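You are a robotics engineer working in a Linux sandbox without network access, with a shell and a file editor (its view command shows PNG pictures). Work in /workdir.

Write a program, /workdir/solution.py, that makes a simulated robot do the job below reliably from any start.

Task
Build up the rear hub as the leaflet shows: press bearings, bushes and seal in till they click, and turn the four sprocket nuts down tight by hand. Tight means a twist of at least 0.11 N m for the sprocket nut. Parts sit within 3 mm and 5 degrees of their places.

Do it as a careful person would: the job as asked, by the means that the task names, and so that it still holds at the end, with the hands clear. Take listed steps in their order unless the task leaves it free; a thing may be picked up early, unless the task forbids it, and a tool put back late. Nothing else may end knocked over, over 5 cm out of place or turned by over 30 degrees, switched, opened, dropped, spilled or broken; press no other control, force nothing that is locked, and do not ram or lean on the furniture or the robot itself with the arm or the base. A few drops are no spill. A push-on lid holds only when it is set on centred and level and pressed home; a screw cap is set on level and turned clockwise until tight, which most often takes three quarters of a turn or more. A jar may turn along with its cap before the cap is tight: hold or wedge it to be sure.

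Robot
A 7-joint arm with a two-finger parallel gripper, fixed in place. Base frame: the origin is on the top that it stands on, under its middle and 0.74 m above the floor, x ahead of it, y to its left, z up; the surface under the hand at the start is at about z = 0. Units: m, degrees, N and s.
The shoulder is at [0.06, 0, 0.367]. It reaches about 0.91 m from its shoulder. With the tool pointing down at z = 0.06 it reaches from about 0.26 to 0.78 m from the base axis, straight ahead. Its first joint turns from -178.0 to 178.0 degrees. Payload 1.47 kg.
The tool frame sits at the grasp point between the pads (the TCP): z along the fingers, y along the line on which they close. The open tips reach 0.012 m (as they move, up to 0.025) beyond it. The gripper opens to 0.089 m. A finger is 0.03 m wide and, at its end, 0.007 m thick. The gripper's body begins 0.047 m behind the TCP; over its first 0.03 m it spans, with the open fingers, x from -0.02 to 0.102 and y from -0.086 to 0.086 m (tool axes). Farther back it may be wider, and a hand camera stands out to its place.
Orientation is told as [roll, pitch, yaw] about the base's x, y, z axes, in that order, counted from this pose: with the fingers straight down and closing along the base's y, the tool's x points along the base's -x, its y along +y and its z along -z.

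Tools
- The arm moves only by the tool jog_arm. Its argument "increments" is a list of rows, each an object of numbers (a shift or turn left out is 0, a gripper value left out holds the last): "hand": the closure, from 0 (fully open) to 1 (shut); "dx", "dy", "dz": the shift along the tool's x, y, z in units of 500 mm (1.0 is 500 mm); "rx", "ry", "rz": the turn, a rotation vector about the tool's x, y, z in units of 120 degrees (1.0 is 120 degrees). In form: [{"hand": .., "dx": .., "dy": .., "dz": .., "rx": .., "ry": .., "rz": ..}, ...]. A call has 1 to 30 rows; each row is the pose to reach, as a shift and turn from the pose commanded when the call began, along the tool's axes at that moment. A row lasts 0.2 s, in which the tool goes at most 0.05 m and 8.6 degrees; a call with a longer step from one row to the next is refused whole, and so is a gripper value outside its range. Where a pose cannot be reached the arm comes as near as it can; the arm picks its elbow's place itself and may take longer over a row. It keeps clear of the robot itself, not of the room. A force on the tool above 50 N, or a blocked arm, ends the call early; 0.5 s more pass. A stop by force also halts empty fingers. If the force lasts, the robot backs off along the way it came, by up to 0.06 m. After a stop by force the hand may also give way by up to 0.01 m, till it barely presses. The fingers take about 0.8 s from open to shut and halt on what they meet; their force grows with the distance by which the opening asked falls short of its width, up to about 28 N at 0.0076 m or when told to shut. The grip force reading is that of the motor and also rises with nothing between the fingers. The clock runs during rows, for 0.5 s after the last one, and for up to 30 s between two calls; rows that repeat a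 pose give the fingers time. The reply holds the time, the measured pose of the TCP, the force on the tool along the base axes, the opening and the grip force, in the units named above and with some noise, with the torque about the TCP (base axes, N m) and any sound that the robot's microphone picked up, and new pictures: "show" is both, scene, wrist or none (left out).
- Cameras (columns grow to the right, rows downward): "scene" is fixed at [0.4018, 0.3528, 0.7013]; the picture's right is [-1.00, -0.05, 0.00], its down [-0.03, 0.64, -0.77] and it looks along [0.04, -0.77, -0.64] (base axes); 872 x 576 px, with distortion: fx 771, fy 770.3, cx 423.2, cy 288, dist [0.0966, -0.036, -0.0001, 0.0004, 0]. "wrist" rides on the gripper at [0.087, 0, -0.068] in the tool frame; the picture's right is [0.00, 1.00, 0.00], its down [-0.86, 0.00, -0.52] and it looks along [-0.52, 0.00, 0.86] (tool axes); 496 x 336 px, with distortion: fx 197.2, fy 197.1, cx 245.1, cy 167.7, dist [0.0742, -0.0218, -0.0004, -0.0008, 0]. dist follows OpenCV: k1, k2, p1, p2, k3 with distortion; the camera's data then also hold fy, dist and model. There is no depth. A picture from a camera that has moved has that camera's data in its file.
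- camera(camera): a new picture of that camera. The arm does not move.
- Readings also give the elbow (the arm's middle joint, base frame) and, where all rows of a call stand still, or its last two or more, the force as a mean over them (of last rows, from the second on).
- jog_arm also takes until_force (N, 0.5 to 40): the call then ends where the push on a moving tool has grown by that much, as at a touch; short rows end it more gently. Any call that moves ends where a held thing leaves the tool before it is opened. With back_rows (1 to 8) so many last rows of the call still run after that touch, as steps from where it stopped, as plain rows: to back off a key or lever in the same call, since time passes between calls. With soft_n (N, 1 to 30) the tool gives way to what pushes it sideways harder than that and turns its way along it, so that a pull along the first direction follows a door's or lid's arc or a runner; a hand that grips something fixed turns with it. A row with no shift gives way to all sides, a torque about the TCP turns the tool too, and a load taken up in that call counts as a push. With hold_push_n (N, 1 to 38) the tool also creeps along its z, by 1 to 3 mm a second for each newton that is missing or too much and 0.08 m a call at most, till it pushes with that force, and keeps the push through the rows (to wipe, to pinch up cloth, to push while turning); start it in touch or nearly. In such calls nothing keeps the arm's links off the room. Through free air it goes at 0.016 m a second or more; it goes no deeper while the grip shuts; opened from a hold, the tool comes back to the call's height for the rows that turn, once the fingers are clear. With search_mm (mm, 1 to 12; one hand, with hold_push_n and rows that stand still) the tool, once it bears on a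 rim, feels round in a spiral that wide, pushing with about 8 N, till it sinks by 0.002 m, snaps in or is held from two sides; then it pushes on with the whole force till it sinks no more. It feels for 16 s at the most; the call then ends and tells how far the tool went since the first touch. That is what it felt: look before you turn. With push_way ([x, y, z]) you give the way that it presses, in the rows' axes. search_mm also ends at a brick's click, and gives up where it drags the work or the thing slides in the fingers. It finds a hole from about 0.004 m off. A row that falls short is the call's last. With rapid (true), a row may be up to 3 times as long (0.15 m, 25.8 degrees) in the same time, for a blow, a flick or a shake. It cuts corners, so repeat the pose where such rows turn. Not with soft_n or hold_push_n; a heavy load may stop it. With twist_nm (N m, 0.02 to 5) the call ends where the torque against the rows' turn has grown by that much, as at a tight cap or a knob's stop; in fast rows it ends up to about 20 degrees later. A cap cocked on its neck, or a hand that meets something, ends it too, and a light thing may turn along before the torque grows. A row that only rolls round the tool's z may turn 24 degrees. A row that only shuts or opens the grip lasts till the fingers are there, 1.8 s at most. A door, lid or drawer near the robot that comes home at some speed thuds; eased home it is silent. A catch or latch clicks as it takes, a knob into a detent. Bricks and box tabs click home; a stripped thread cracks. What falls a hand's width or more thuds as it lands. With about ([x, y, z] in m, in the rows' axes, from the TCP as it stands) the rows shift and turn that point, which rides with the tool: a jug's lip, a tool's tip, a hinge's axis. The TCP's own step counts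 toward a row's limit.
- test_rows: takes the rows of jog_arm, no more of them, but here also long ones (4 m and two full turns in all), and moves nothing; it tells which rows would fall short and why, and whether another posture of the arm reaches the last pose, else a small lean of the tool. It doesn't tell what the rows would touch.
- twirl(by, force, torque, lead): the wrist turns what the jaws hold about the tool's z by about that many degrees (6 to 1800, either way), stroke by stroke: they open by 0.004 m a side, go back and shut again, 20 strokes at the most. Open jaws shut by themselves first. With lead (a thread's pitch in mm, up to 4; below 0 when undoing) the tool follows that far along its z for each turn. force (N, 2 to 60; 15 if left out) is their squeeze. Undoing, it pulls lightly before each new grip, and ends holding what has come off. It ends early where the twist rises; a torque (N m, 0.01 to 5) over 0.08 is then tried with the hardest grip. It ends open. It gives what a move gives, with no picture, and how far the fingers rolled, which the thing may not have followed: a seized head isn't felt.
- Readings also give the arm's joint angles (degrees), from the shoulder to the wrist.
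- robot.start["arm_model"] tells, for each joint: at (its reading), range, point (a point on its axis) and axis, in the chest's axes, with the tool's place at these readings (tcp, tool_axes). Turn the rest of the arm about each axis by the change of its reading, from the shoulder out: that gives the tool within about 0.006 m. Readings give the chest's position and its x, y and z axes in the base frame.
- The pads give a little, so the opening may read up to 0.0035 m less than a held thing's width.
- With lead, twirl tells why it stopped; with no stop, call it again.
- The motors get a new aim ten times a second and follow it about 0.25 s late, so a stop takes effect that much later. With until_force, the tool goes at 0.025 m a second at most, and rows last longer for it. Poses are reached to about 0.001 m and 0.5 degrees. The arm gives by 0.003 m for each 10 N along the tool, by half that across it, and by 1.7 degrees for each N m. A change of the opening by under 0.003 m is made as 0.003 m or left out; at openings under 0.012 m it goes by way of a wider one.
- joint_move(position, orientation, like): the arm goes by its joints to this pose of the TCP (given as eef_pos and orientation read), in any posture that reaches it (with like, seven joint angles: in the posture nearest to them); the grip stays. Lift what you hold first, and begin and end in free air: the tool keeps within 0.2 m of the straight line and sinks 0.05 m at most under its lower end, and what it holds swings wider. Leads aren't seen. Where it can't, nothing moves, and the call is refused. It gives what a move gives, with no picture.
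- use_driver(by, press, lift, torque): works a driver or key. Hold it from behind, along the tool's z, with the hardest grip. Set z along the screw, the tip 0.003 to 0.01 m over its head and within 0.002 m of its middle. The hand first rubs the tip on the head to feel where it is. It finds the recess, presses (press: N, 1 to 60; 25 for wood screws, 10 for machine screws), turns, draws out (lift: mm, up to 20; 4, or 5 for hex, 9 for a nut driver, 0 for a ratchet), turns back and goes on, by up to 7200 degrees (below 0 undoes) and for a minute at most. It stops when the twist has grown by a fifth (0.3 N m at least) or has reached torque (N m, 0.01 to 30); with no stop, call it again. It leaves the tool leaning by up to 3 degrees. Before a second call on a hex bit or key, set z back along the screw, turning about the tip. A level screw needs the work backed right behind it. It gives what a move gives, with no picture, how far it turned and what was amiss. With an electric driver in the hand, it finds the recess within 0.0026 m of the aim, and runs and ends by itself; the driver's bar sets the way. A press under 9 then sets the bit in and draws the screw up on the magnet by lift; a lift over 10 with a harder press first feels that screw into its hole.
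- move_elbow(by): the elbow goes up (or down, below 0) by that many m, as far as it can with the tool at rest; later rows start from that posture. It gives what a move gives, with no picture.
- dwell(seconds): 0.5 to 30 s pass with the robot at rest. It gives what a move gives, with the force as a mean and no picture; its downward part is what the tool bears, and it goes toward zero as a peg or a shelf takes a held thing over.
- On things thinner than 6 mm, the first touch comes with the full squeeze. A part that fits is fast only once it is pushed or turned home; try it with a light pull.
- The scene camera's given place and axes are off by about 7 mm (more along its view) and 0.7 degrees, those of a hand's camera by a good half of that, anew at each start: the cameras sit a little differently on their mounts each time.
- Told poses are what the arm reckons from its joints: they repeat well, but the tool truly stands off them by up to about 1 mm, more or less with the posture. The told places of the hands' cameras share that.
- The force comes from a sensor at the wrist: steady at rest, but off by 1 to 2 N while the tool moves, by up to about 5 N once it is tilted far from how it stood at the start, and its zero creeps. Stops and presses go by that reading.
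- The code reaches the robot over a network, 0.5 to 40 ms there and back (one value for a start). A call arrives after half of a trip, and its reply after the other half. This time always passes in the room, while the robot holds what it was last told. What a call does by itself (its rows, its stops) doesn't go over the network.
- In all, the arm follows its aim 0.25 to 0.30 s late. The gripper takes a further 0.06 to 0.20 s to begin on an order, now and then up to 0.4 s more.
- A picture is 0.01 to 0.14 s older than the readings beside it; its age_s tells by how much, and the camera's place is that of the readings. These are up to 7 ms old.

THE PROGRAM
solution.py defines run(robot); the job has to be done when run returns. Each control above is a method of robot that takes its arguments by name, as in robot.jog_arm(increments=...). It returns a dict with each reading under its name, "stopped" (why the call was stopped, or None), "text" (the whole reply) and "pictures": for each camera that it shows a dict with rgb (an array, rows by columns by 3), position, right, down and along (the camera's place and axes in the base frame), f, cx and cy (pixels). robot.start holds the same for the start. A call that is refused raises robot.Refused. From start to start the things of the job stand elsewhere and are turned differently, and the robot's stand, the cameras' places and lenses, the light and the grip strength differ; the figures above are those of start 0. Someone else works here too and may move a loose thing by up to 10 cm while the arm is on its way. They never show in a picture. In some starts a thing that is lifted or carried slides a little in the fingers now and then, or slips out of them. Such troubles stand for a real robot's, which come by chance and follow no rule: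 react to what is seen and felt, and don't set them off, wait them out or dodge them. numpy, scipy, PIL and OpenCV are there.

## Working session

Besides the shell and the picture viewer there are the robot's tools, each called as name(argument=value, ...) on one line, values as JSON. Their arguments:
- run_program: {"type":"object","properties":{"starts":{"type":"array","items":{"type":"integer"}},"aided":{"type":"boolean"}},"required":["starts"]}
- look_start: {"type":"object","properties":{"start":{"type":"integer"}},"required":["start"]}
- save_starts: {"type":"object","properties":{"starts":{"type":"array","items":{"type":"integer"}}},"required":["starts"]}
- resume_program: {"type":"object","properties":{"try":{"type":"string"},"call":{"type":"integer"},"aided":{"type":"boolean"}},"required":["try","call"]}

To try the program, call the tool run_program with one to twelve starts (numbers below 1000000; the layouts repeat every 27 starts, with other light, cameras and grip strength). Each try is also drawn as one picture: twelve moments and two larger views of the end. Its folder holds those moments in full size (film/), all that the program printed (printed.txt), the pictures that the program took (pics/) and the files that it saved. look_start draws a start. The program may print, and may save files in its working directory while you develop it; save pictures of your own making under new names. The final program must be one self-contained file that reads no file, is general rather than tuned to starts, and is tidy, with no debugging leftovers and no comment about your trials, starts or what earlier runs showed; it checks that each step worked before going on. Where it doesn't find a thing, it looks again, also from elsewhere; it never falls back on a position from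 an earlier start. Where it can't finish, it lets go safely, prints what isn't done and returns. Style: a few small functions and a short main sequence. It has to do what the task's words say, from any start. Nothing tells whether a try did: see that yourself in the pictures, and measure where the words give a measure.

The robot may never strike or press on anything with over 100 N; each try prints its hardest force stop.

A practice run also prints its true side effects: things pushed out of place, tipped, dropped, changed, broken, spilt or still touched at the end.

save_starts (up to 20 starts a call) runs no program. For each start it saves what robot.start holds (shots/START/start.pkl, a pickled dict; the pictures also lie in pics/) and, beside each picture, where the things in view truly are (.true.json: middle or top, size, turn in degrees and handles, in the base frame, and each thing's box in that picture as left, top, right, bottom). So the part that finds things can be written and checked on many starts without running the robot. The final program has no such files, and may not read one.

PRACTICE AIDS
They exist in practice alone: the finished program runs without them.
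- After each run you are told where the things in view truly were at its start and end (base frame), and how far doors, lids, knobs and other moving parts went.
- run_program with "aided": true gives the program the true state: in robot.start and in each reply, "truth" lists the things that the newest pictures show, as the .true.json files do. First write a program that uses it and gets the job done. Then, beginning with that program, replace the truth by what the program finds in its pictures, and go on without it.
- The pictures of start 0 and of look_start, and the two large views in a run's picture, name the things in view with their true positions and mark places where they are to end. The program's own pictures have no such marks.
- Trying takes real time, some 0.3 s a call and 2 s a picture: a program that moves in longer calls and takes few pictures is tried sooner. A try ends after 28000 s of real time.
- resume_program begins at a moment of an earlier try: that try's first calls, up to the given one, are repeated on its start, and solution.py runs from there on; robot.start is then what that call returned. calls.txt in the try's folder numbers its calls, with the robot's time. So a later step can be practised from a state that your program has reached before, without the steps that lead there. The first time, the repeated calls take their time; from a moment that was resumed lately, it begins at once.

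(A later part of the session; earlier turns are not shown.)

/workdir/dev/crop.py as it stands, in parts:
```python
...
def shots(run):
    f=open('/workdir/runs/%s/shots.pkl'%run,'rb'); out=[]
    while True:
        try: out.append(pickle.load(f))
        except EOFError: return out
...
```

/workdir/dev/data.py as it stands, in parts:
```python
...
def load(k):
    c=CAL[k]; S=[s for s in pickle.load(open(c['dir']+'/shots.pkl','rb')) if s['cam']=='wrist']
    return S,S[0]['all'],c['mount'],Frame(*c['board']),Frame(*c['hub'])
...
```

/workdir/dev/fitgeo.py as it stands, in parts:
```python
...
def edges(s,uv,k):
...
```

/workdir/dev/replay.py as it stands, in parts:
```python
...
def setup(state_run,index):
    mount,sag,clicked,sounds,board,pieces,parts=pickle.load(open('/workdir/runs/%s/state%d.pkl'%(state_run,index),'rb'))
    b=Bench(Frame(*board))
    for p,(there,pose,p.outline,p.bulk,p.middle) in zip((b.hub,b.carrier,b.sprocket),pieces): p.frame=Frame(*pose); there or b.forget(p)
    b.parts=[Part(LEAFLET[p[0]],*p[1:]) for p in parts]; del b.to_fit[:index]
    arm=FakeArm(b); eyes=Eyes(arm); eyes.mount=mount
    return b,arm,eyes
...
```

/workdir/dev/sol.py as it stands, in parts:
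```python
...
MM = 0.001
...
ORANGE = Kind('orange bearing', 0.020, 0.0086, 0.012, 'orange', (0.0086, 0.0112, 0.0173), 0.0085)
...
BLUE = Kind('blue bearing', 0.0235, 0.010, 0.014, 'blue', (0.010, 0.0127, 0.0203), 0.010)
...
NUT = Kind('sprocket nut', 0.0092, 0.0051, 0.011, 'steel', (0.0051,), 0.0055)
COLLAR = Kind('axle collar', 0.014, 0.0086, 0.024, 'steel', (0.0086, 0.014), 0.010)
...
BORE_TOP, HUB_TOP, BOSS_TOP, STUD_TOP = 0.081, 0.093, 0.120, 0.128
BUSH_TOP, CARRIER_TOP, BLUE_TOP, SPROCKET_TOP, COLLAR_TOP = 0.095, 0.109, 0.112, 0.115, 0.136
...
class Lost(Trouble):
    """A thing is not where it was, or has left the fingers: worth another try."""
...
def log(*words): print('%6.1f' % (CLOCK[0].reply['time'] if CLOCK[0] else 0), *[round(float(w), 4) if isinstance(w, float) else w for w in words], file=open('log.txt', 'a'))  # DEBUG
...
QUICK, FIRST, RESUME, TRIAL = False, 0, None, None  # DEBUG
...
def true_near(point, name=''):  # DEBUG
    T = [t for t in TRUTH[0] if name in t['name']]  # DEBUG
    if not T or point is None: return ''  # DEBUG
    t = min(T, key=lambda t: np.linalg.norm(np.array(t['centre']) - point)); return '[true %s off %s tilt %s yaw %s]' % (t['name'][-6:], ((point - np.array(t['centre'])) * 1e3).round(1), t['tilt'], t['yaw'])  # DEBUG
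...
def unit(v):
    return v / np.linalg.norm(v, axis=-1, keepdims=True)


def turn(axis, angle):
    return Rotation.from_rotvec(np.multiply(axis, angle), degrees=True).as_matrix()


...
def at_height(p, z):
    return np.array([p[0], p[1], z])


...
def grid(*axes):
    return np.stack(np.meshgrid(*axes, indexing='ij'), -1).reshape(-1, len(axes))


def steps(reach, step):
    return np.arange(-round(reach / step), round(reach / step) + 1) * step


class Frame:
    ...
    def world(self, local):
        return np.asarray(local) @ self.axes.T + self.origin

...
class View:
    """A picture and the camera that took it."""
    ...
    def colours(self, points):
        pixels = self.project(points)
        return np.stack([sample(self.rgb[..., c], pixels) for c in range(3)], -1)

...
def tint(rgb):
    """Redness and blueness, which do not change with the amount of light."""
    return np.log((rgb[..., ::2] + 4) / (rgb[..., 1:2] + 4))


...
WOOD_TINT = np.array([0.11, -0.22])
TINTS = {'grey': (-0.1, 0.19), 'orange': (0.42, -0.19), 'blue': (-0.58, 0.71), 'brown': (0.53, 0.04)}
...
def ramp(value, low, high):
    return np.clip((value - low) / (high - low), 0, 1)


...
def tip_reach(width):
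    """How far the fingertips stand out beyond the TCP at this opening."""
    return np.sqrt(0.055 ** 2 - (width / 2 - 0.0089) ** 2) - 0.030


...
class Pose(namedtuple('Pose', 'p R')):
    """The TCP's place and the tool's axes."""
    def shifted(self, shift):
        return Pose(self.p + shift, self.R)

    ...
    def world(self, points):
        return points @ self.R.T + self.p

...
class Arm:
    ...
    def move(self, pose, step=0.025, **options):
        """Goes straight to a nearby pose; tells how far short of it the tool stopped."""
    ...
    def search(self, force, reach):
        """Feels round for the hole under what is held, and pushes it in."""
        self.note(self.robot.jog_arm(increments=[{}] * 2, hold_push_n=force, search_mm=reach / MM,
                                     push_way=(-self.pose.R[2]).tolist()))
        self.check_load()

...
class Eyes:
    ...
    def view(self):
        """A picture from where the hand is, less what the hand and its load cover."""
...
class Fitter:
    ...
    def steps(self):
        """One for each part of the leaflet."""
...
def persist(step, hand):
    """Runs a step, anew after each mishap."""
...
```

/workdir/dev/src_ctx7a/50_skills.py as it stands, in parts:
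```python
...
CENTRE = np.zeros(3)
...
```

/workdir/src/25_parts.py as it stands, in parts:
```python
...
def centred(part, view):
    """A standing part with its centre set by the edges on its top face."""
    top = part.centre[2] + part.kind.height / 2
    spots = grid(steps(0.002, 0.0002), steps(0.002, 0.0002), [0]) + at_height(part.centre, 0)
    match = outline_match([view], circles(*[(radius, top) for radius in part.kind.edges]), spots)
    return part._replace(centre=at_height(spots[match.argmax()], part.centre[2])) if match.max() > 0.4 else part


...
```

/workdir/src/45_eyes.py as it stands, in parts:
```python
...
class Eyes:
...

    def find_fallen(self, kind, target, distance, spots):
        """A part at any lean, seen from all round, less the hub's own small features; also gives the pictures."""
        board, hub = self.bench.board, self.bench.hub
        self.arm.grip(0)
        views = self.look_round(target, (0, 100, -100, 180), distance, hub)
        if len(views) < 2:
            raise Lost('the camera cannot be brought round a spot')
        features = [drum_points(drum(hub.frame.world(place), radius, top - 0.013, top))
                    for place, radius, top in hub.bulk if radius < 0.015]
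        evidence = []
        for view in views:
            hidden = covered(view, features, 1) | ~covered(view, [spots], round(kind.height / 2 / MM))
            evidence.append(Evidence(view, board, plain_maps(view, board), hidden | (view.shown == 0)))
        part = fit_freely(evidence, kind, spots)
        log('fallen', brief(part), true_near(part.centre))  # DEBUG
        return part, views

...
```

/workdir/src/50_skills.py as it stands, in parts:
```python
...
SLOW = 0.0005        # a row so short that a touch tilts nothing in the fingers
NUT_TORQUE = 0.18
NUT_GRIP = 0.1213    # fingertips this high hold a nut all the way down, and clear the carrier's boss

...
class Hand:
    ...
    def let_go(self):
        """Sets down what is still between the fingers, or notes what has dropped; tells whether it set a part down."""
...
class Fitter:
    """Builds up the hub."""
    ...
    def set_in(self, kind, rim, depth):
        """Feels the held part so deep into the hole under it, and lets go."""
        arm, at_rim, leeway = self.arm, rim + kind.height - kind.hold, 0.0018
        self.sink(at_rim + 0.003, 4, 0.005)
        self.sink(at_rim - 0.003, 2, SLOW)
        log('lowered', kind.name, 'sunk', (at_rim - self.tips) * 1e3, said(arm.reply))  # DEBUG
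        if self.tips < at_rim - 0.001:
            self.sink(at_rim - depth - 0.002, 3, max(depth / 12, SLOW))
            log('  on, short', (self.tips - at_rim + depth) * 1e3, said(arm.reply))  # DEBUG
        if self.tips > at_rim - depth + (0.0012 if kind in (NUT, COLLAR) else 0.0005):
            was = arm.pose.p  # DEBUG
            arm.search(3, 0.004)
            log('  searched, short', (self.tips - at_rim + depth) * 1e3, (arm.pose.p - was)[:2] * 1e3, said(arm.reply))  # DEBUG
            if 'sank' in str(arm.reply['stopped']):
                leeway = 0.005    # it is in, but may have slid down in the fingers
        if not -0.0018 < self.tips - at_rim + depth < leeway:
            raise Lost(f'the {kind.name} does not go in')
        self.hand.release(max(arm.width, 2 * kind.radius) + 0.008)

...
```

View /workdir/dev/o.png

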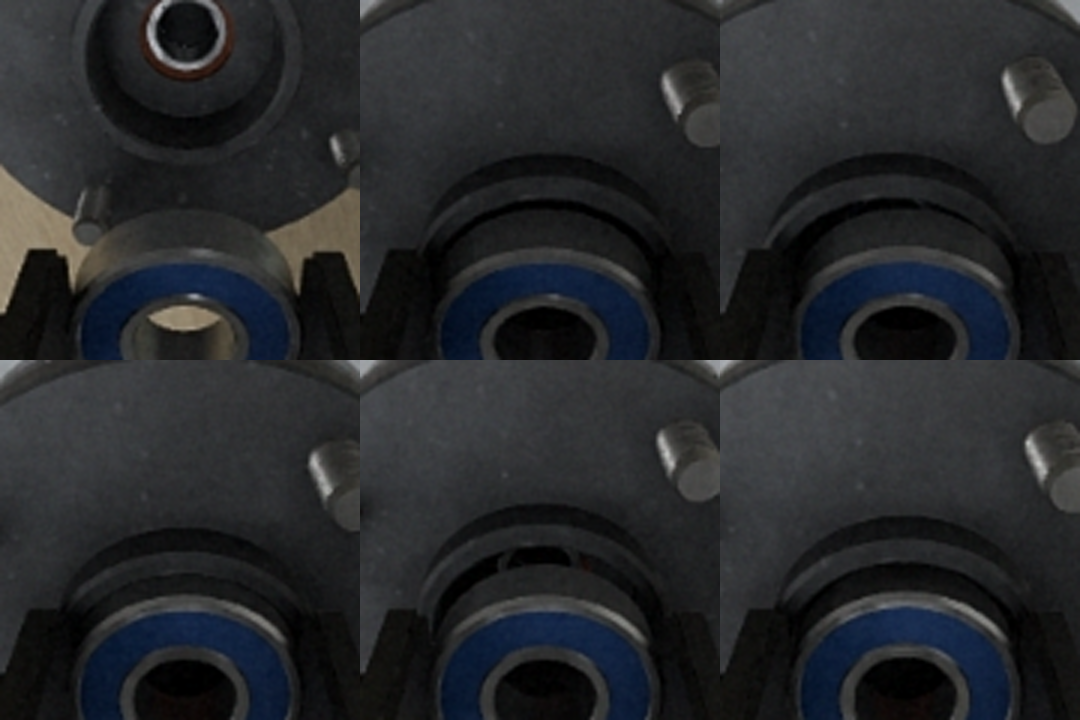

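```bash
cd /workdir/dev; cat > t_held5.py <<'EOF'
from replay import *
from crop import shots,sheet
np.set_printoptions(linewidth=220,precision=1,suppress=True)
def lean(view, pose, kind, width):
    middle=(tip_reach(width)-kind.hold+kind.height/2)*Z
    band=np.linspace(kind.edges[1]+0.0005,kind.edges[2]-0.0005,8)
    face=grid(np.r_[band,-band],steps(0.002,0.001),[-kind.height/2])
    seats = grid(steps(0.004, 0.00025), steps(20, 0.5))
    points = face @ turn(Y, seats[:, 1:]).transpose(0, 2, 1) + (middle + seats[:, :1] * X)[:, None]
    m=(tint(view.colours(pose.world(points))) @ unit(np.array(TINTS[kind.look])+WOOD_TINT)).mean(1)
    return m.max(), *seats[m.argmax()]
def breadth(view,pose,kind,width):
    spots = grid(steps(0.03, 0.0004), steps(0.004, 0.0005), [tip_reach(width) - kind.hold])
    rgb=view.colours(pose.world(spots)).reshape(151,-1,3).mean(1)
    c=tint(rgb) @ unit(np.array(TINTS[kind.look])+WOOD_TINT)
    w=ramp(c,0.5*c.max(),0.7*c.max())
    x=steps(0.03,0.0004)
    near,far=(np.average(x,weights=w*(s*x>0)+1e-9) for s in (1,-1))
    return c.max(), (near+far)/2, ((near-far)/(kind.edges[1]+kind.edges[2])-1)*-50
b,arm,eyes=setup('041_start137',7); kind=BLUE
rows=[];ims=[]
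for s in shots('043_start137'):
    if s['load'] is None: continue
    t=[t for t in s['truth'] if 'blue' in t['name']][0]
    rows.append((t['tilt'],*[f(View(s,eyes.mount),Pose(s['p'],s['R']),kind,s['width'])[2] for f in (lean,breadth)]))
a=np.array(rows); print(a[np.argsort(a[:,0],kind='stable')].T)
cases=pickle.load(open('/tmp/cases.pkl','rb'))
for name,kind in (('orange',ORANGE),('blue',BLUE)):
  for f in (lean,breadth):
    a=np.array([(*f(View(s,mount),Pose(s['p'],s['R']),kind,s['width']),loc[0]+off[0]/1e3) for r,n,s,mount,loc,off,res in cases if n==name])
    print(name,f.__name__,a[:,0].mean(),a[:,1].mean()*1e3,a[:,2].mean(),a[:,2].std(),a[:,2].min(),a[:,2].max(),'miss',(a[:,3]-a[:,1]).std()*1e3)
    print(np.sort(a[:,2]))
EOF
timeout 500 python t_held5.py
```

```text
[[ 0.   0.   0.   0.   0.   0.   0.   0.   0.   0.   0.   0.   0.   1.   1.   1.   1.   5.   5.   5.   5.   5.   5.   5.   6.   6.   7.   7.   7.   7.   7.   7.   7.   7.   8.   8.   8.   8.   8.   8.   8.   8.   9.
   9.   9.   9. ]
 [ 0.5  0.5  0.5  0.5  0.5  0.5  0.   0.   0.5  0.5  0.5  0.5  0.5 -1.5 -0.5  0.  -0.5 -5.  -5.5 -4.5 -5.  -5.  -6.5 -6.  -6.5 -6.5 -7.5 -7.  -7.5 -8.5 -8.5 -8.  -6.5 -8.  -8.5 -8.5 -8.  -9.  -8.5 -8.5 -9.  -8.5 -9.5
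  -9.5 -8.5 -8.5]
 [ 0.1  0.2 -0.  -0.  -0.2 -0.5 -0.5 -0.5 -0.5 -0.3 -0.   0.1 -0.2 -1.2 -0.4 -0.6 -0.7 -4.7 -4.9 -4.2 -4.6 -4.6 -5.2 -5.1 -5.7 -5.6 -6.5 -6.3 -6.4 -7.5 -7.4 -6.7 -6.6 -7.  -7.4 -7.3 -7.2 -7.5 -7.5 -7.4 -7.6 -7.6 -8.4
  -8.4 -7.8 -7.7]]
orange lean 0.7452810013413722 0.4019607843137256 1.5098039215686274 0.6300497652180246 0.0 3.0 miss 0.7421657244462048
[0.  0.  0.5 0.5 0.5 1.  1.  1.  1.  1.  1.  1.  1.  1.  1.  1.  1.5 1.5 1.5 1.5 1.5 1.5 1.5 1.5 1.5 1.5 1.5 1.5 1.5 1.5 1.5 1.5 1.5 1.5 2.  2.  2.  2.  2.  2.  2.  2.  2.  2.  2.  2.5 2.5 2.5 2.5 2.5 3. ]
orange breadth 0.9917580011302792 0.19955251824811635 0.6578646599436866 2.1995541399046323 -11.0469552755313 3.9888307370074925 miss 1.1045450082270745
[-11.   -6.8  -3.   -2.9   0.1   0.6   0.6   0.6   0.7   0.7   0.8   0.8   0.9   0.9   0.9   0.9   1.    1.    1.    1.    1.    1.1   1.1   1.2   1.2   1.2   1.2   1.2   1.2   1.3   1.3   1.3   1.3   1.3   1.3   1.3
   1.4   1.4   1.4   1.4   1.4   1.4   1.4   1.4   1.5   1.5   1.6   1.7   1.9   2.    4. ]
blue lean 0.625941975893073 0.11666666666666668 0.45555555555555555 0.5459163776239221 -1.0 1.5 miss 0.6188695581391709
[-1.  -0.5 -0.5 -0.5  0.   0.   0.   0.   0.   0.   0.   0.   0.   0.   0.   0.5  0.5  0.5  0.5  0.5  0.5  0.5  0.5  0.5  0.5  0.5  0.5  0.5  0.5  0.5  0.5  0.5  1.   1.   1.   1.   1.   1.   1.   1.   1.   1.   1.5
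  1.5  1.5]
blue breadth 0.7652967718319831 0.048056387473370175 -0.048773066076916886 0.31823993084813795 -0.5718962307953102 1.0076298026261143 miss 0.5847066917197143
[-0.6 -0.6 -0.6 -0.4 -0.4 -0.4 -0.4 -0.4 -0.4 -0.3 -0.3 -0.2 -0.2 -0.2 -0.2 -0.2 -0.2 -0.1 -0.1 -0.1 -0.1 -0.1 -0.1 -0.1 -0.  -0.  -0.  -0.   0.   0.   0.1  0.1  0.1  0.1  0.1  0.2  0.2  0.2  0.3  0.4  0.4  0.4  0.5
  0.5  1. ]
```

```bash
cd /workdir/dev; cat > t_bias.py <<'EOF'
from replay import *
from crop import shots
import os,re
D={}
for run in sorted(glob.glob('/workdir/runs/03[4-7]_*')+glob.glob('/workdir/runs/04[01]_*')):
    r=os.path.basename(run)
    if not os.path.exists(run+'/state0.pkl'): continue
    L=[l for l in open(run+'/log.txt').read().split('\n') if 'refit 1' in l and 'tilt 0 to' in l and 'off [' in l]
    S=shots(r)
    for l in L:
        s=min(S,key=lambda s:abs(s['time']-float(l[:6])))
        off=np.array([float(v) for v in re.search(r'off \[([^\]]*)\]',l).group(1).split()]); off[2]=0
        if s['R'][2,2]<-0.999 and np.linalg.norm(off)<4: D.setdefault(l.split('refit 1 ')[1].split(' [')[0],[]).append(off@s['R'])
for k,v in D.items(): a=np.array(v); print(k,len(a),a.mean(0).round(2),a.std(0).round(2))
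EOF
timeout 500 python t_bias.py; sed -n '/^def small_part_grasps/,/^def /p' ../src/40_plan.py | head -60; grep -n "BOSS_TOP =\|BOSS_TOP,\|HUB_TOP =" ../src/*.py | head -5
```

```text
spacer tube 51 [ 0.15 -0.03 -0.  ] [0.73 0.77 0.  ]
orange bearing 54 [0.31 0.06 0.  ] [0.67 0.86 0.  ]
drive bush 220 [ 0.42  0.04 -0.  ] [0.73 0.76 0.  ]
blue bearing 46 [ 0.19  0.14 -0.  ] [0.85 0.82 0.  ]
dust seal 51 [ 1.11 -0.27  0.  ] [1.04 0.7  0.  ]
sprocket nut 210 [-0.05  0.03  0.  ] [0.71 0.67 0.  ]
axle collar 50 [ 0.88  0.13 -0.  ] [0.72 0.7  0.  ]
def small_part_grasps(part):
    """Grasps with their costs: the upright ones that suit the hub come first."""
    kind, ahead = part.kind, outward(part.centre)
    if stands(part):
        facings, tilts = ahead + steps(150, 15), [0, 10, 20, 30, 40, 50, 60, -15, -30]
    else:
        facings, tilts = bearing(part.axis) + np.arange(0, 360, 15), TILTS
    for facing, tilt in product(facings, tilts):
        axes = tool_axes(facing, tilt)
        axis = part.axis @ axes
        by_faces = abs(axis[1]) > 0.99
        if abs(axis[1]) > 0.14 and not by_faces:
            continue
        width, line = (kind.height, 2 * kind.radius * Z) if by_faces else (2 * kind.radius, kind.height * axis)
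        effort = abs(wrap(facing - ahead)) / 150 + abs(tilt) / 50 + 20 * abs(axis[1]) * (not by_faces)
        nominal = kind.hold - kind.height / 2
        holds = product(steps(0.012, 0.003), [nominal, -0.006, -0.003, 0, 0.0015, 0.003, 0.0045, 0.006, 0.009, 0.012])
        for aside, depth in holds:
            length = covered_length(line, depth, aside)
            if length < min(0.3 * kind.height, 0.008):
                continue
            centre = np.array([aside, 0, tip_reach(width) - depth])
            if axis[2] < -0.999 and tilt == 0 and aside == 0 and depth == nominal:
                set_tilt, cost = None, 0
            else:
                set_tilt, cost = set_down_cost(part._replace(centre=centre, axis=axis), width)
                cost += abs(aside) / 0.012 + 3 * ramp(length, min(kind.height, 0.014), 0)
            pose = Pose(part.centre - axes @ centre, axes)
            yield cost + effort, Grasp(pose, width, width + 0.013, set_tilt)
            yield cost + effort + 1, Grasp(pose, width, width + 0.007, set_tilt)


def carrier_grasps(piece):
../src/00_head.py:42:BORE_TOP, HUB_TOP, BOSS_TOP, STUD_TOP = 0.081, 0.093, 0.120, 0.128
../src/50_skills.py:465:        self.insert(COLLAR, CENTRE, BOSS_TOP, BOSS_TOP - BLUE_TOP)
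../src/50_skills.py:467:        self.nudge_down(COLLAR, CENTRE, BOSS_TOP, COLLAR_TOP)
../src/50_skills.py:479:                partial(self.press_in, BLUE, CENTRE, BOSS_TOP, BLUE_TOP),
../src/50_skills.py:480:                partial(self.press_in, SEAL, CENTRE, BOSS_TOP, BOSS_TOP),
```

```bash
cd /workdir; cp -r src dev/src_ctx11; python - <<'EOF'
import re
def sub(f,a,b):
    s=open(f).read(); assert s.count(a)==1,(f,a,s.count(a)); open(f,'w').write(s.replace(a,b))
sub('src/25_parts.py','''    return part._replace(centre=at_height(spots[match.argmax()], part.centre[2])) if match.max() > 0.4 else part
''','''    lure = 0.0004 * (part.kind is not NUT) * unit(at_height(view.place - part.centre, 0))    # by its round wall
    centre = at_height(spots[match.argmax()] - lure, part.centre[2])
    return part._replace(centre=centre) if match.max() > 0.4 else part
''')
sub('src/45_eyes.py','''    def find_fallen(self''','''    def lean_of_load(self, kind):
        """By how many degrees the held bearing has turned about the closing line, from its coloured face."""
        arm, band = self.arm, np.linspace(kind.edges[1] + 0.0005, kind.edges[2] - 0.0005, 8)
        face = grid(np.r_[band, -band], steps(0.002, 0.001), [-kind.height / 2])
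        seats = grid(steps(0.004, 0.00025), steps(20, 0.5))
        middles = seats[:, :1] * X + (tip_reach(arm.width) - kind.hold + kind.height / 2) * Z
        points = face @ turn(Y, seats[:, 1:]).transpose(0, 2, 1) + middles[:, None]
        match = tint(self.view().colours(arm.pose.world(points))) @ (WOOD_TINT + TINTS[kind.look])
        log('lean', seats[match.mean(1).argmax()], true_near(arm.pose.p, kind.look))  # DEBUG
        return seats[match.mean(1).argmax(), 1]

    def find_fallen(self''')
sub('src/50_skills.py','''        if self.tips > at_rim - depth + (0.0012 if kind in (NUT, COLLAR) else 0.0005):
''','''        if self.tips > at_rim - depth + SLACK.get(kind, 0.0005):
''')
sub('src/50_skills.py','''        if not -0.0018 < self.tips - at_rim + depth < leeway:
            raise Lost(f'the {kind.name} does not go in')
''','''        short = self.tips - at_rim + depth
        if not -0.0018 < short < leeway:
            raise Lost(f'the {kind.name} does not go in')
        if kind in (ORANGE, BLUE) and (short > 0.0011 or abs(self.eyes.lean_of_load(kind)) > 4):
            raise Lost(f'the {kind.name} is not square in its bore')
''')
sub('src/50_skills.py','''NUT_TORQUE = 0.18
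''','''SLACK = {NUT: 0.0012, COLLAR: 0.0012, ORANGE: 0.0008, BLUE: 0.0008}    # stopped higher, a part sits on the rim
NUT_TORQUE = 0.18
''')
sub('src/50_skills.py','partial(self.press_in, BLUE, CENTRE, BOSS_TOP, BLUE_TOP)','partial(self.press_in, BLUE, CENTRE, BOSS_TOP - MM, BLUE_TOP)')
EOF
cd dev; cat > tr12.py <<'EOF'
def trial(f):
    arm, hand = f.arm, f.hand
    kind, rim, top = (BLUE, BOSS_TOP - MM, BLUE_TOP) if FIRST == 7 else (ORANGE, HUB_TOP, HUB_TOP)
    offsets = iter(OFFSETS)
    plain = Fitter.set_in
    def set_in(self, kind, rim, depth):
        dx, dy = next(offsets, (None, None))
        log('OFFSET', dx, dy)
        if dx is None: return plain(self, kind, rim, depth)
        arm.move(arm.aim.shifted(arm.aim.R @ [dx * MM, dy * MM, 0]))
        release = hand.release
        def no(width): raise Lost('would have let go')
        hand.release = no
        try: plain(self, kind, rim, depth)
        finally: hand.release = release
    Fitter.set_in = set_in
    for _ in range(3):
        try: return persist(partial(f.press_in, kind, CENTRE, rim, top), hand)
        except Trouble as t: print(t); hand.let_go()
TRIAL = trial
EOF
./build.sh "$(cat tr12.py; echo "RESUME='041_start145'; FIRST=1; OFFSETS=[(0,0),(1.5,0),(-1.5,0),(2.5,0),(-2.5,0),(0,1.5),(1.5,1.5),(-1.5,-1.5),(1,0),(-1,0)]")"
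```

```text
(no output)
```

resume_program(try="041_start145", call=48, aided=true)

```text
start 145: the program ran to its end; ended at 487 s after 242 calls; force stops 0; side effects: none; picture: runs/044_start145/film.png
truly, at the start (base frame, m): rear hub middle [0.407, -0.208, 0.056], turned 63.0 degrees; dark spacer tube middle [0.359, -0.359, 0.043], turned -122.0 degrees; sprocket carrier middle [0.564, -0.383, 0.043], turned -45.0 degrees; short axle collar middle [0.429, -0.518, 0.03], turned 54.0 degrees; gold chain sprocket middle [0.238, -0.094, 0.035], turned -45.0 degrees; orange wheel bearing middle [0.408, -0.405, 0.024], turned -45.0 degrees; rubber drive bush middle [0.338, -0.395, 0.028], turned -125.0 degrees; rubber drive bush middle [0.36, -0.545, 0.012], turned -44.0 degrees; rubber drive bush middle [0.402, -0.551, 0.028], turned -136.0 degrees; rubber drive bush middle [0.534, -0.599, 0.01], turned -145.0 degrees; blue carrier bearing middle [0.461, -0.458, 0.025], turned -45.0 degrees; brown dust seal middle [0.516, -0.513, 0.022], turned -45.0 degrees; sprocket nut middle [0.076, -0.21, 0.024], turned -76.0 degrees; sprocket nut middle [0.14, -0.205, 0.024], turned 145.0 degrees; sprocket nut middle [0.191, -0.251, 0.024], turned -160.0 degrees; sprocket nut middle [0.202, -0.397, 0.006], turned 178.0 degrees
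truly, at the end (base frame, m): rear hub middle [0.406, -0.208, 0.056], turned 63.0 degrees; dark spacer tube middle [0.407, -0.209, 0.055], turned -110.0 degrees; sprocket carrier middle [0.564, -0.383, 0.043], turned -45.0 degrees; short axle collar middle [0.429, -0.518, 0.03], turned 54.0 degrees; gold chain sprocket middle [0.238, -0.094, 0.035], turned -45.0 degrees; orange wheel bearing middle [0.406, -0.208, 0.087], turned -31.0 degrees; rubber drive bush middle [0.338, -0.396, 0.028], turned -125.0 degrees; rubber drive bush middle [0.36, -0.545, 0.012], turned -44.0 degrees; rubber drive bush middle [0.402, -0.551, 0.028], turned -136.0 degrees; rubber drive bush middle [0.534, -0.599, 0.01], turned -145.0 degrees; blue carrier bearing middle [0.461, -0.458, 0.025], turned -45.0 degrees; brown dust seal middle [0.516, -0.513, 0.022], turned -45.0 degrees; sprocket nut middle [0.076, -0.21, 0.024], turned -76.0 degrees; sprocket nut middle [0.14, -0.205, 0.024], turned 145.0 degrees; sprocket nut middle [0.191, -0.251, 0.024], turned -160.0 degrees; sprocket nut middle [0.202, -0.397, 0.006], turned 178.0 degrees
Trying again: would have let go
Trying again: the orange bearing is not square in its bore
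Trying again: would have let go
Trying again: would have let go
Trying again: would have let go
Trying again: the orange bearing is not square in its bore
Trying again: would have let go
Trying again: would have let go
too many mishaps
Trying again: would have let go
Trying again: would have let go
```

```bash
cd /workdir/runs; grep -E "OFFSET|lowered|short|lean|AGAIN|touch|press|stood" 044_start145/log.txt | sed 's/force: [^|]*|//; s/force: .*//' | cut -c1-140
```

```text
  92.0 OFFSET 0 0
  97.3 lowered orange bearing sunk 2.4541 
  98.7   on, short 0.0459  stop 4: force
  98.7 lean [0.0008 2.    ] [true earing off [ 0.9 -0.2 21.4] tilt 0 yaw -27.0]
  98.7 AGAIN would have let go
 104.4 stood down orange bearing [ 0.2919 -0.3239  0.024 ] tilt 0 to 0 score 1.00 early -0.0002 w 0.0394
 119.3 OFFSET 1.5 0
 124.9 lowered orange bearing sunk 1.3839  stop 12: force
 126.2   on, short 1.9161  stop 4: force
 132.2   searched, short 0.3161 [-1.5  1.8]  went: [-0.0015, 0.0017, -0.0017] | stop 2: it sank and bears again, or is held from two sides
 132.2 lean [0.001 5.5  ] [true earing off [ 0.1  0.3 21.7] tilt 5 yaw -28.0]
 132.2 AGAIN the orange bearing is not square in its bore
 137.5 stood down orange bearing [ 0.2919 -0.3239  0.024 ] tilt 0 to -180 score 1.00 early 0.0008 w 0.0391
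 154.3 OFFSET -1.5 0
 160.3 lowered orange bearing sunk 2.3133  stop 13: force
 162.0   on, short 1.1867  stop 6: force
 168.9   searched, short 0.0867 [0.8 0.2]  went: [0.0008, 0.0003, -0.001] | stop 2: it sank and bears again, or is held from two sides
 168.9 lean [-0.0003  0.5   ] [true earing off [-0.2  0.3 20.5] tilt 1 yaw -30.0]
 168.9 AGAIN would have let go
 174.5 stood down orange bearing [ 0.2919 -0.3239  0.024 ] tilt 0 to -0 score 1.00 early -0.0005 w 0.0388
 191.3 OFFSET 2.5 0
 196.6 lowered orange bearing sunk 1.3133  stop 11: force
 197.8   on, short 2.0867  stop 4: force
 204.8   searched, short 0.0867 [-1.9  1.3]  went: [-0.0019, 0.0012, -0.002] | stop 2: it sank and bears again, or is held from two sides
 204.8 lean [-0.0005  1.5   ] [true earing off [ 1.2 -0.5 20.5] tilt 1 yaw -30.0]
 204.8 AGAIN would have let go
 211.8 stood down orange bearing [ 0.2919 -0.3239  0.024 ] tilt 0 to -0 score 1.00 early -0.0 w 0.0388
 227.1 OFFSET -2.5 0
 232.2 lowered orange bearing sunk 0.3133  stop 9: force
 238.9   searched, short 0.3867 [2.1 0.1]  went: [0.0019, -0.0002, -0.003] | stop 2: it sank and bears again, or is held from two sides
 238.9 lean [0.0013 1.    ] [true earing off [ 0.9 -0.1 21.8] tilt 1 yaw -31.0]
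 238.9 AGAIN would have let go
 244.5 stood down orange bearing [ 0.2919 -0.3239  0.024 ] tilt 0 to 180 score 1.00 early 0.0002 w 0.0388
 260.4 OFFSET 0 1.5
 266.1 lowered orange bearing sunk 1.7133  stop 12: force
 267.4   on, short 1.4867  stop 4: force
 284.5   searched, short 0.2867 [-1.4  1.5]  went: [-0.0015, 0.0012, -0.0009]
 284.5 lean [0.0003 5.    ] [true earing off [ 0.   0.  20.7] tilt 5 yaw -31.0]
 284.5 AGAIN the orange bearing is not square in its bore
 289.9 stood down orange bearing [ 0.2919 -0.3239  0.024 ] tilt 0 to 180 score 1.00 early 0.0012 w 0.0388
 304.7 OFFSET 1.5 1.5
 310.1 lowered orange bearing sunk 1.0133  stop 11: force
 311.4   on, short 2.1867  stop 4: force
 319.6   searched, short 0.1867 [-0.9  1.9]  went: [-0.001, 0.0017, -0.0019] | stop 2: it sank and bears again, or is held from two sides
 319.6 lean [0.0003 1.5   ] [true earing off [ 1.  -0.4 21.6] tilt 0 yaw -30.0]
 319.6 AGAIN would have let go
 325.1 stood down orange bearing [ 0.2919 -0.3239  0.024 ] tilt 0 to 0 score 1.00 early -0.0008 w 0.0388
 341.2 OFFSET -1.5 -1.5
 346.8 lowered orange bearing sunk 2.1133  stop 11: force
 348.0   on, short 1.1867  stop 4: force
 365.1   searched, short 0.0867 [ 0.3 -1.7]  went: [0.0007, -0.0017, -0.0012]
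 365.1 lean [-0.0005  1.5   ] [true earing off [ 1.3 -1.2 20.5] tilt 1 yaw -28.0]
 365.1 AGAIN would have let go
 372.1 stood down orange bearing [ 0.2919 -0.3239  0.024 ] tilt 0 to -0 score 1.00 early -0.0002 w 0.0388
 387.1 OFFSET 1 0
 392.7 lowered orange bearing sunk 1.5133  stop 12: force
 394.0   on, short 1.7867  stop 4: force
 408.7   searched, short 0.0867 [-1.4  0.3]  went: [-0.0012, 0.0006, -0.0016] | stop 2: it sank and bears again, or is held from two sides
 408.7 lean [0.  0.5] [true earing off [ 0.9 -0.2 20.5] tilt 1 yaw -31.0]
 408.7 AGAIN would have let go
 414.3 stood down orange bearing [ 0.2919 -0.3239  0.024 ] tilt 0 to 180 score 1.00 early -0.0005 w 0.0388
 431.3 OFFSET -1 0
 436.9 lowered orange bearing sunk 1.7133  stop 12: force
 438.5   on, short 1.8867  stop 5: force
 442.9   searched, short -0.1133 [0.7 0. ]  went: [0.001, 0.0, -0.0018] | stop 2: it sank and bears again, or is held from two sides
 442.9 lean [0.0008 1.    ] [true earing off [ 0.1 -0.5 21.3] tilt 1 yaw -31.0]
 442.9 AGAIN would have let go
 449.9 stood down orange bearing [ 0.2919 -0.3239  0.024 ] tilt 0 to -180 score 1.00 early -0.0001 w 0.0388
 465.4 OFFSET None None
 469.9 lowered orange bearing sunk 1.1133  stop 10: force
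 471.2   on, short 2.1867  stop 4: force
 477.0   searched, short 0.1867 [-0.4  1.7]  went: [-0.0007, 0.0016, -0.0017] | stop 2: it sank and bears again, or is held from two sides
 477.0 lean [0.0015 2.    ] [true earing off [ 0.3  0.3 21.6] tilt 0 yaw -31.0]
 484.3 touch off 1.4  stop 13: force
 486.7 press 34 0.093  heard: snap | stop 9: force
```

```bash
cd /workdir; cat dev/final.sh; dev/final.sh x; wc -l solution.py; grep -c DEBUG solution.py
```

```text
#!/bin/bash
# builds the tidy file: dev/final.py (and solution.py when given an argument)
cd /workdir
cat $(ls src/[0-9]*.py | grep -v 05_debug) | grep -v '# DEBUG$' > dev/final.py
python dev/lint.py dev/final.py
if [ $# -gt 0 ]; then cp dev/final.py solution.py; fi
1902 lines
1902 solution.py
0
```

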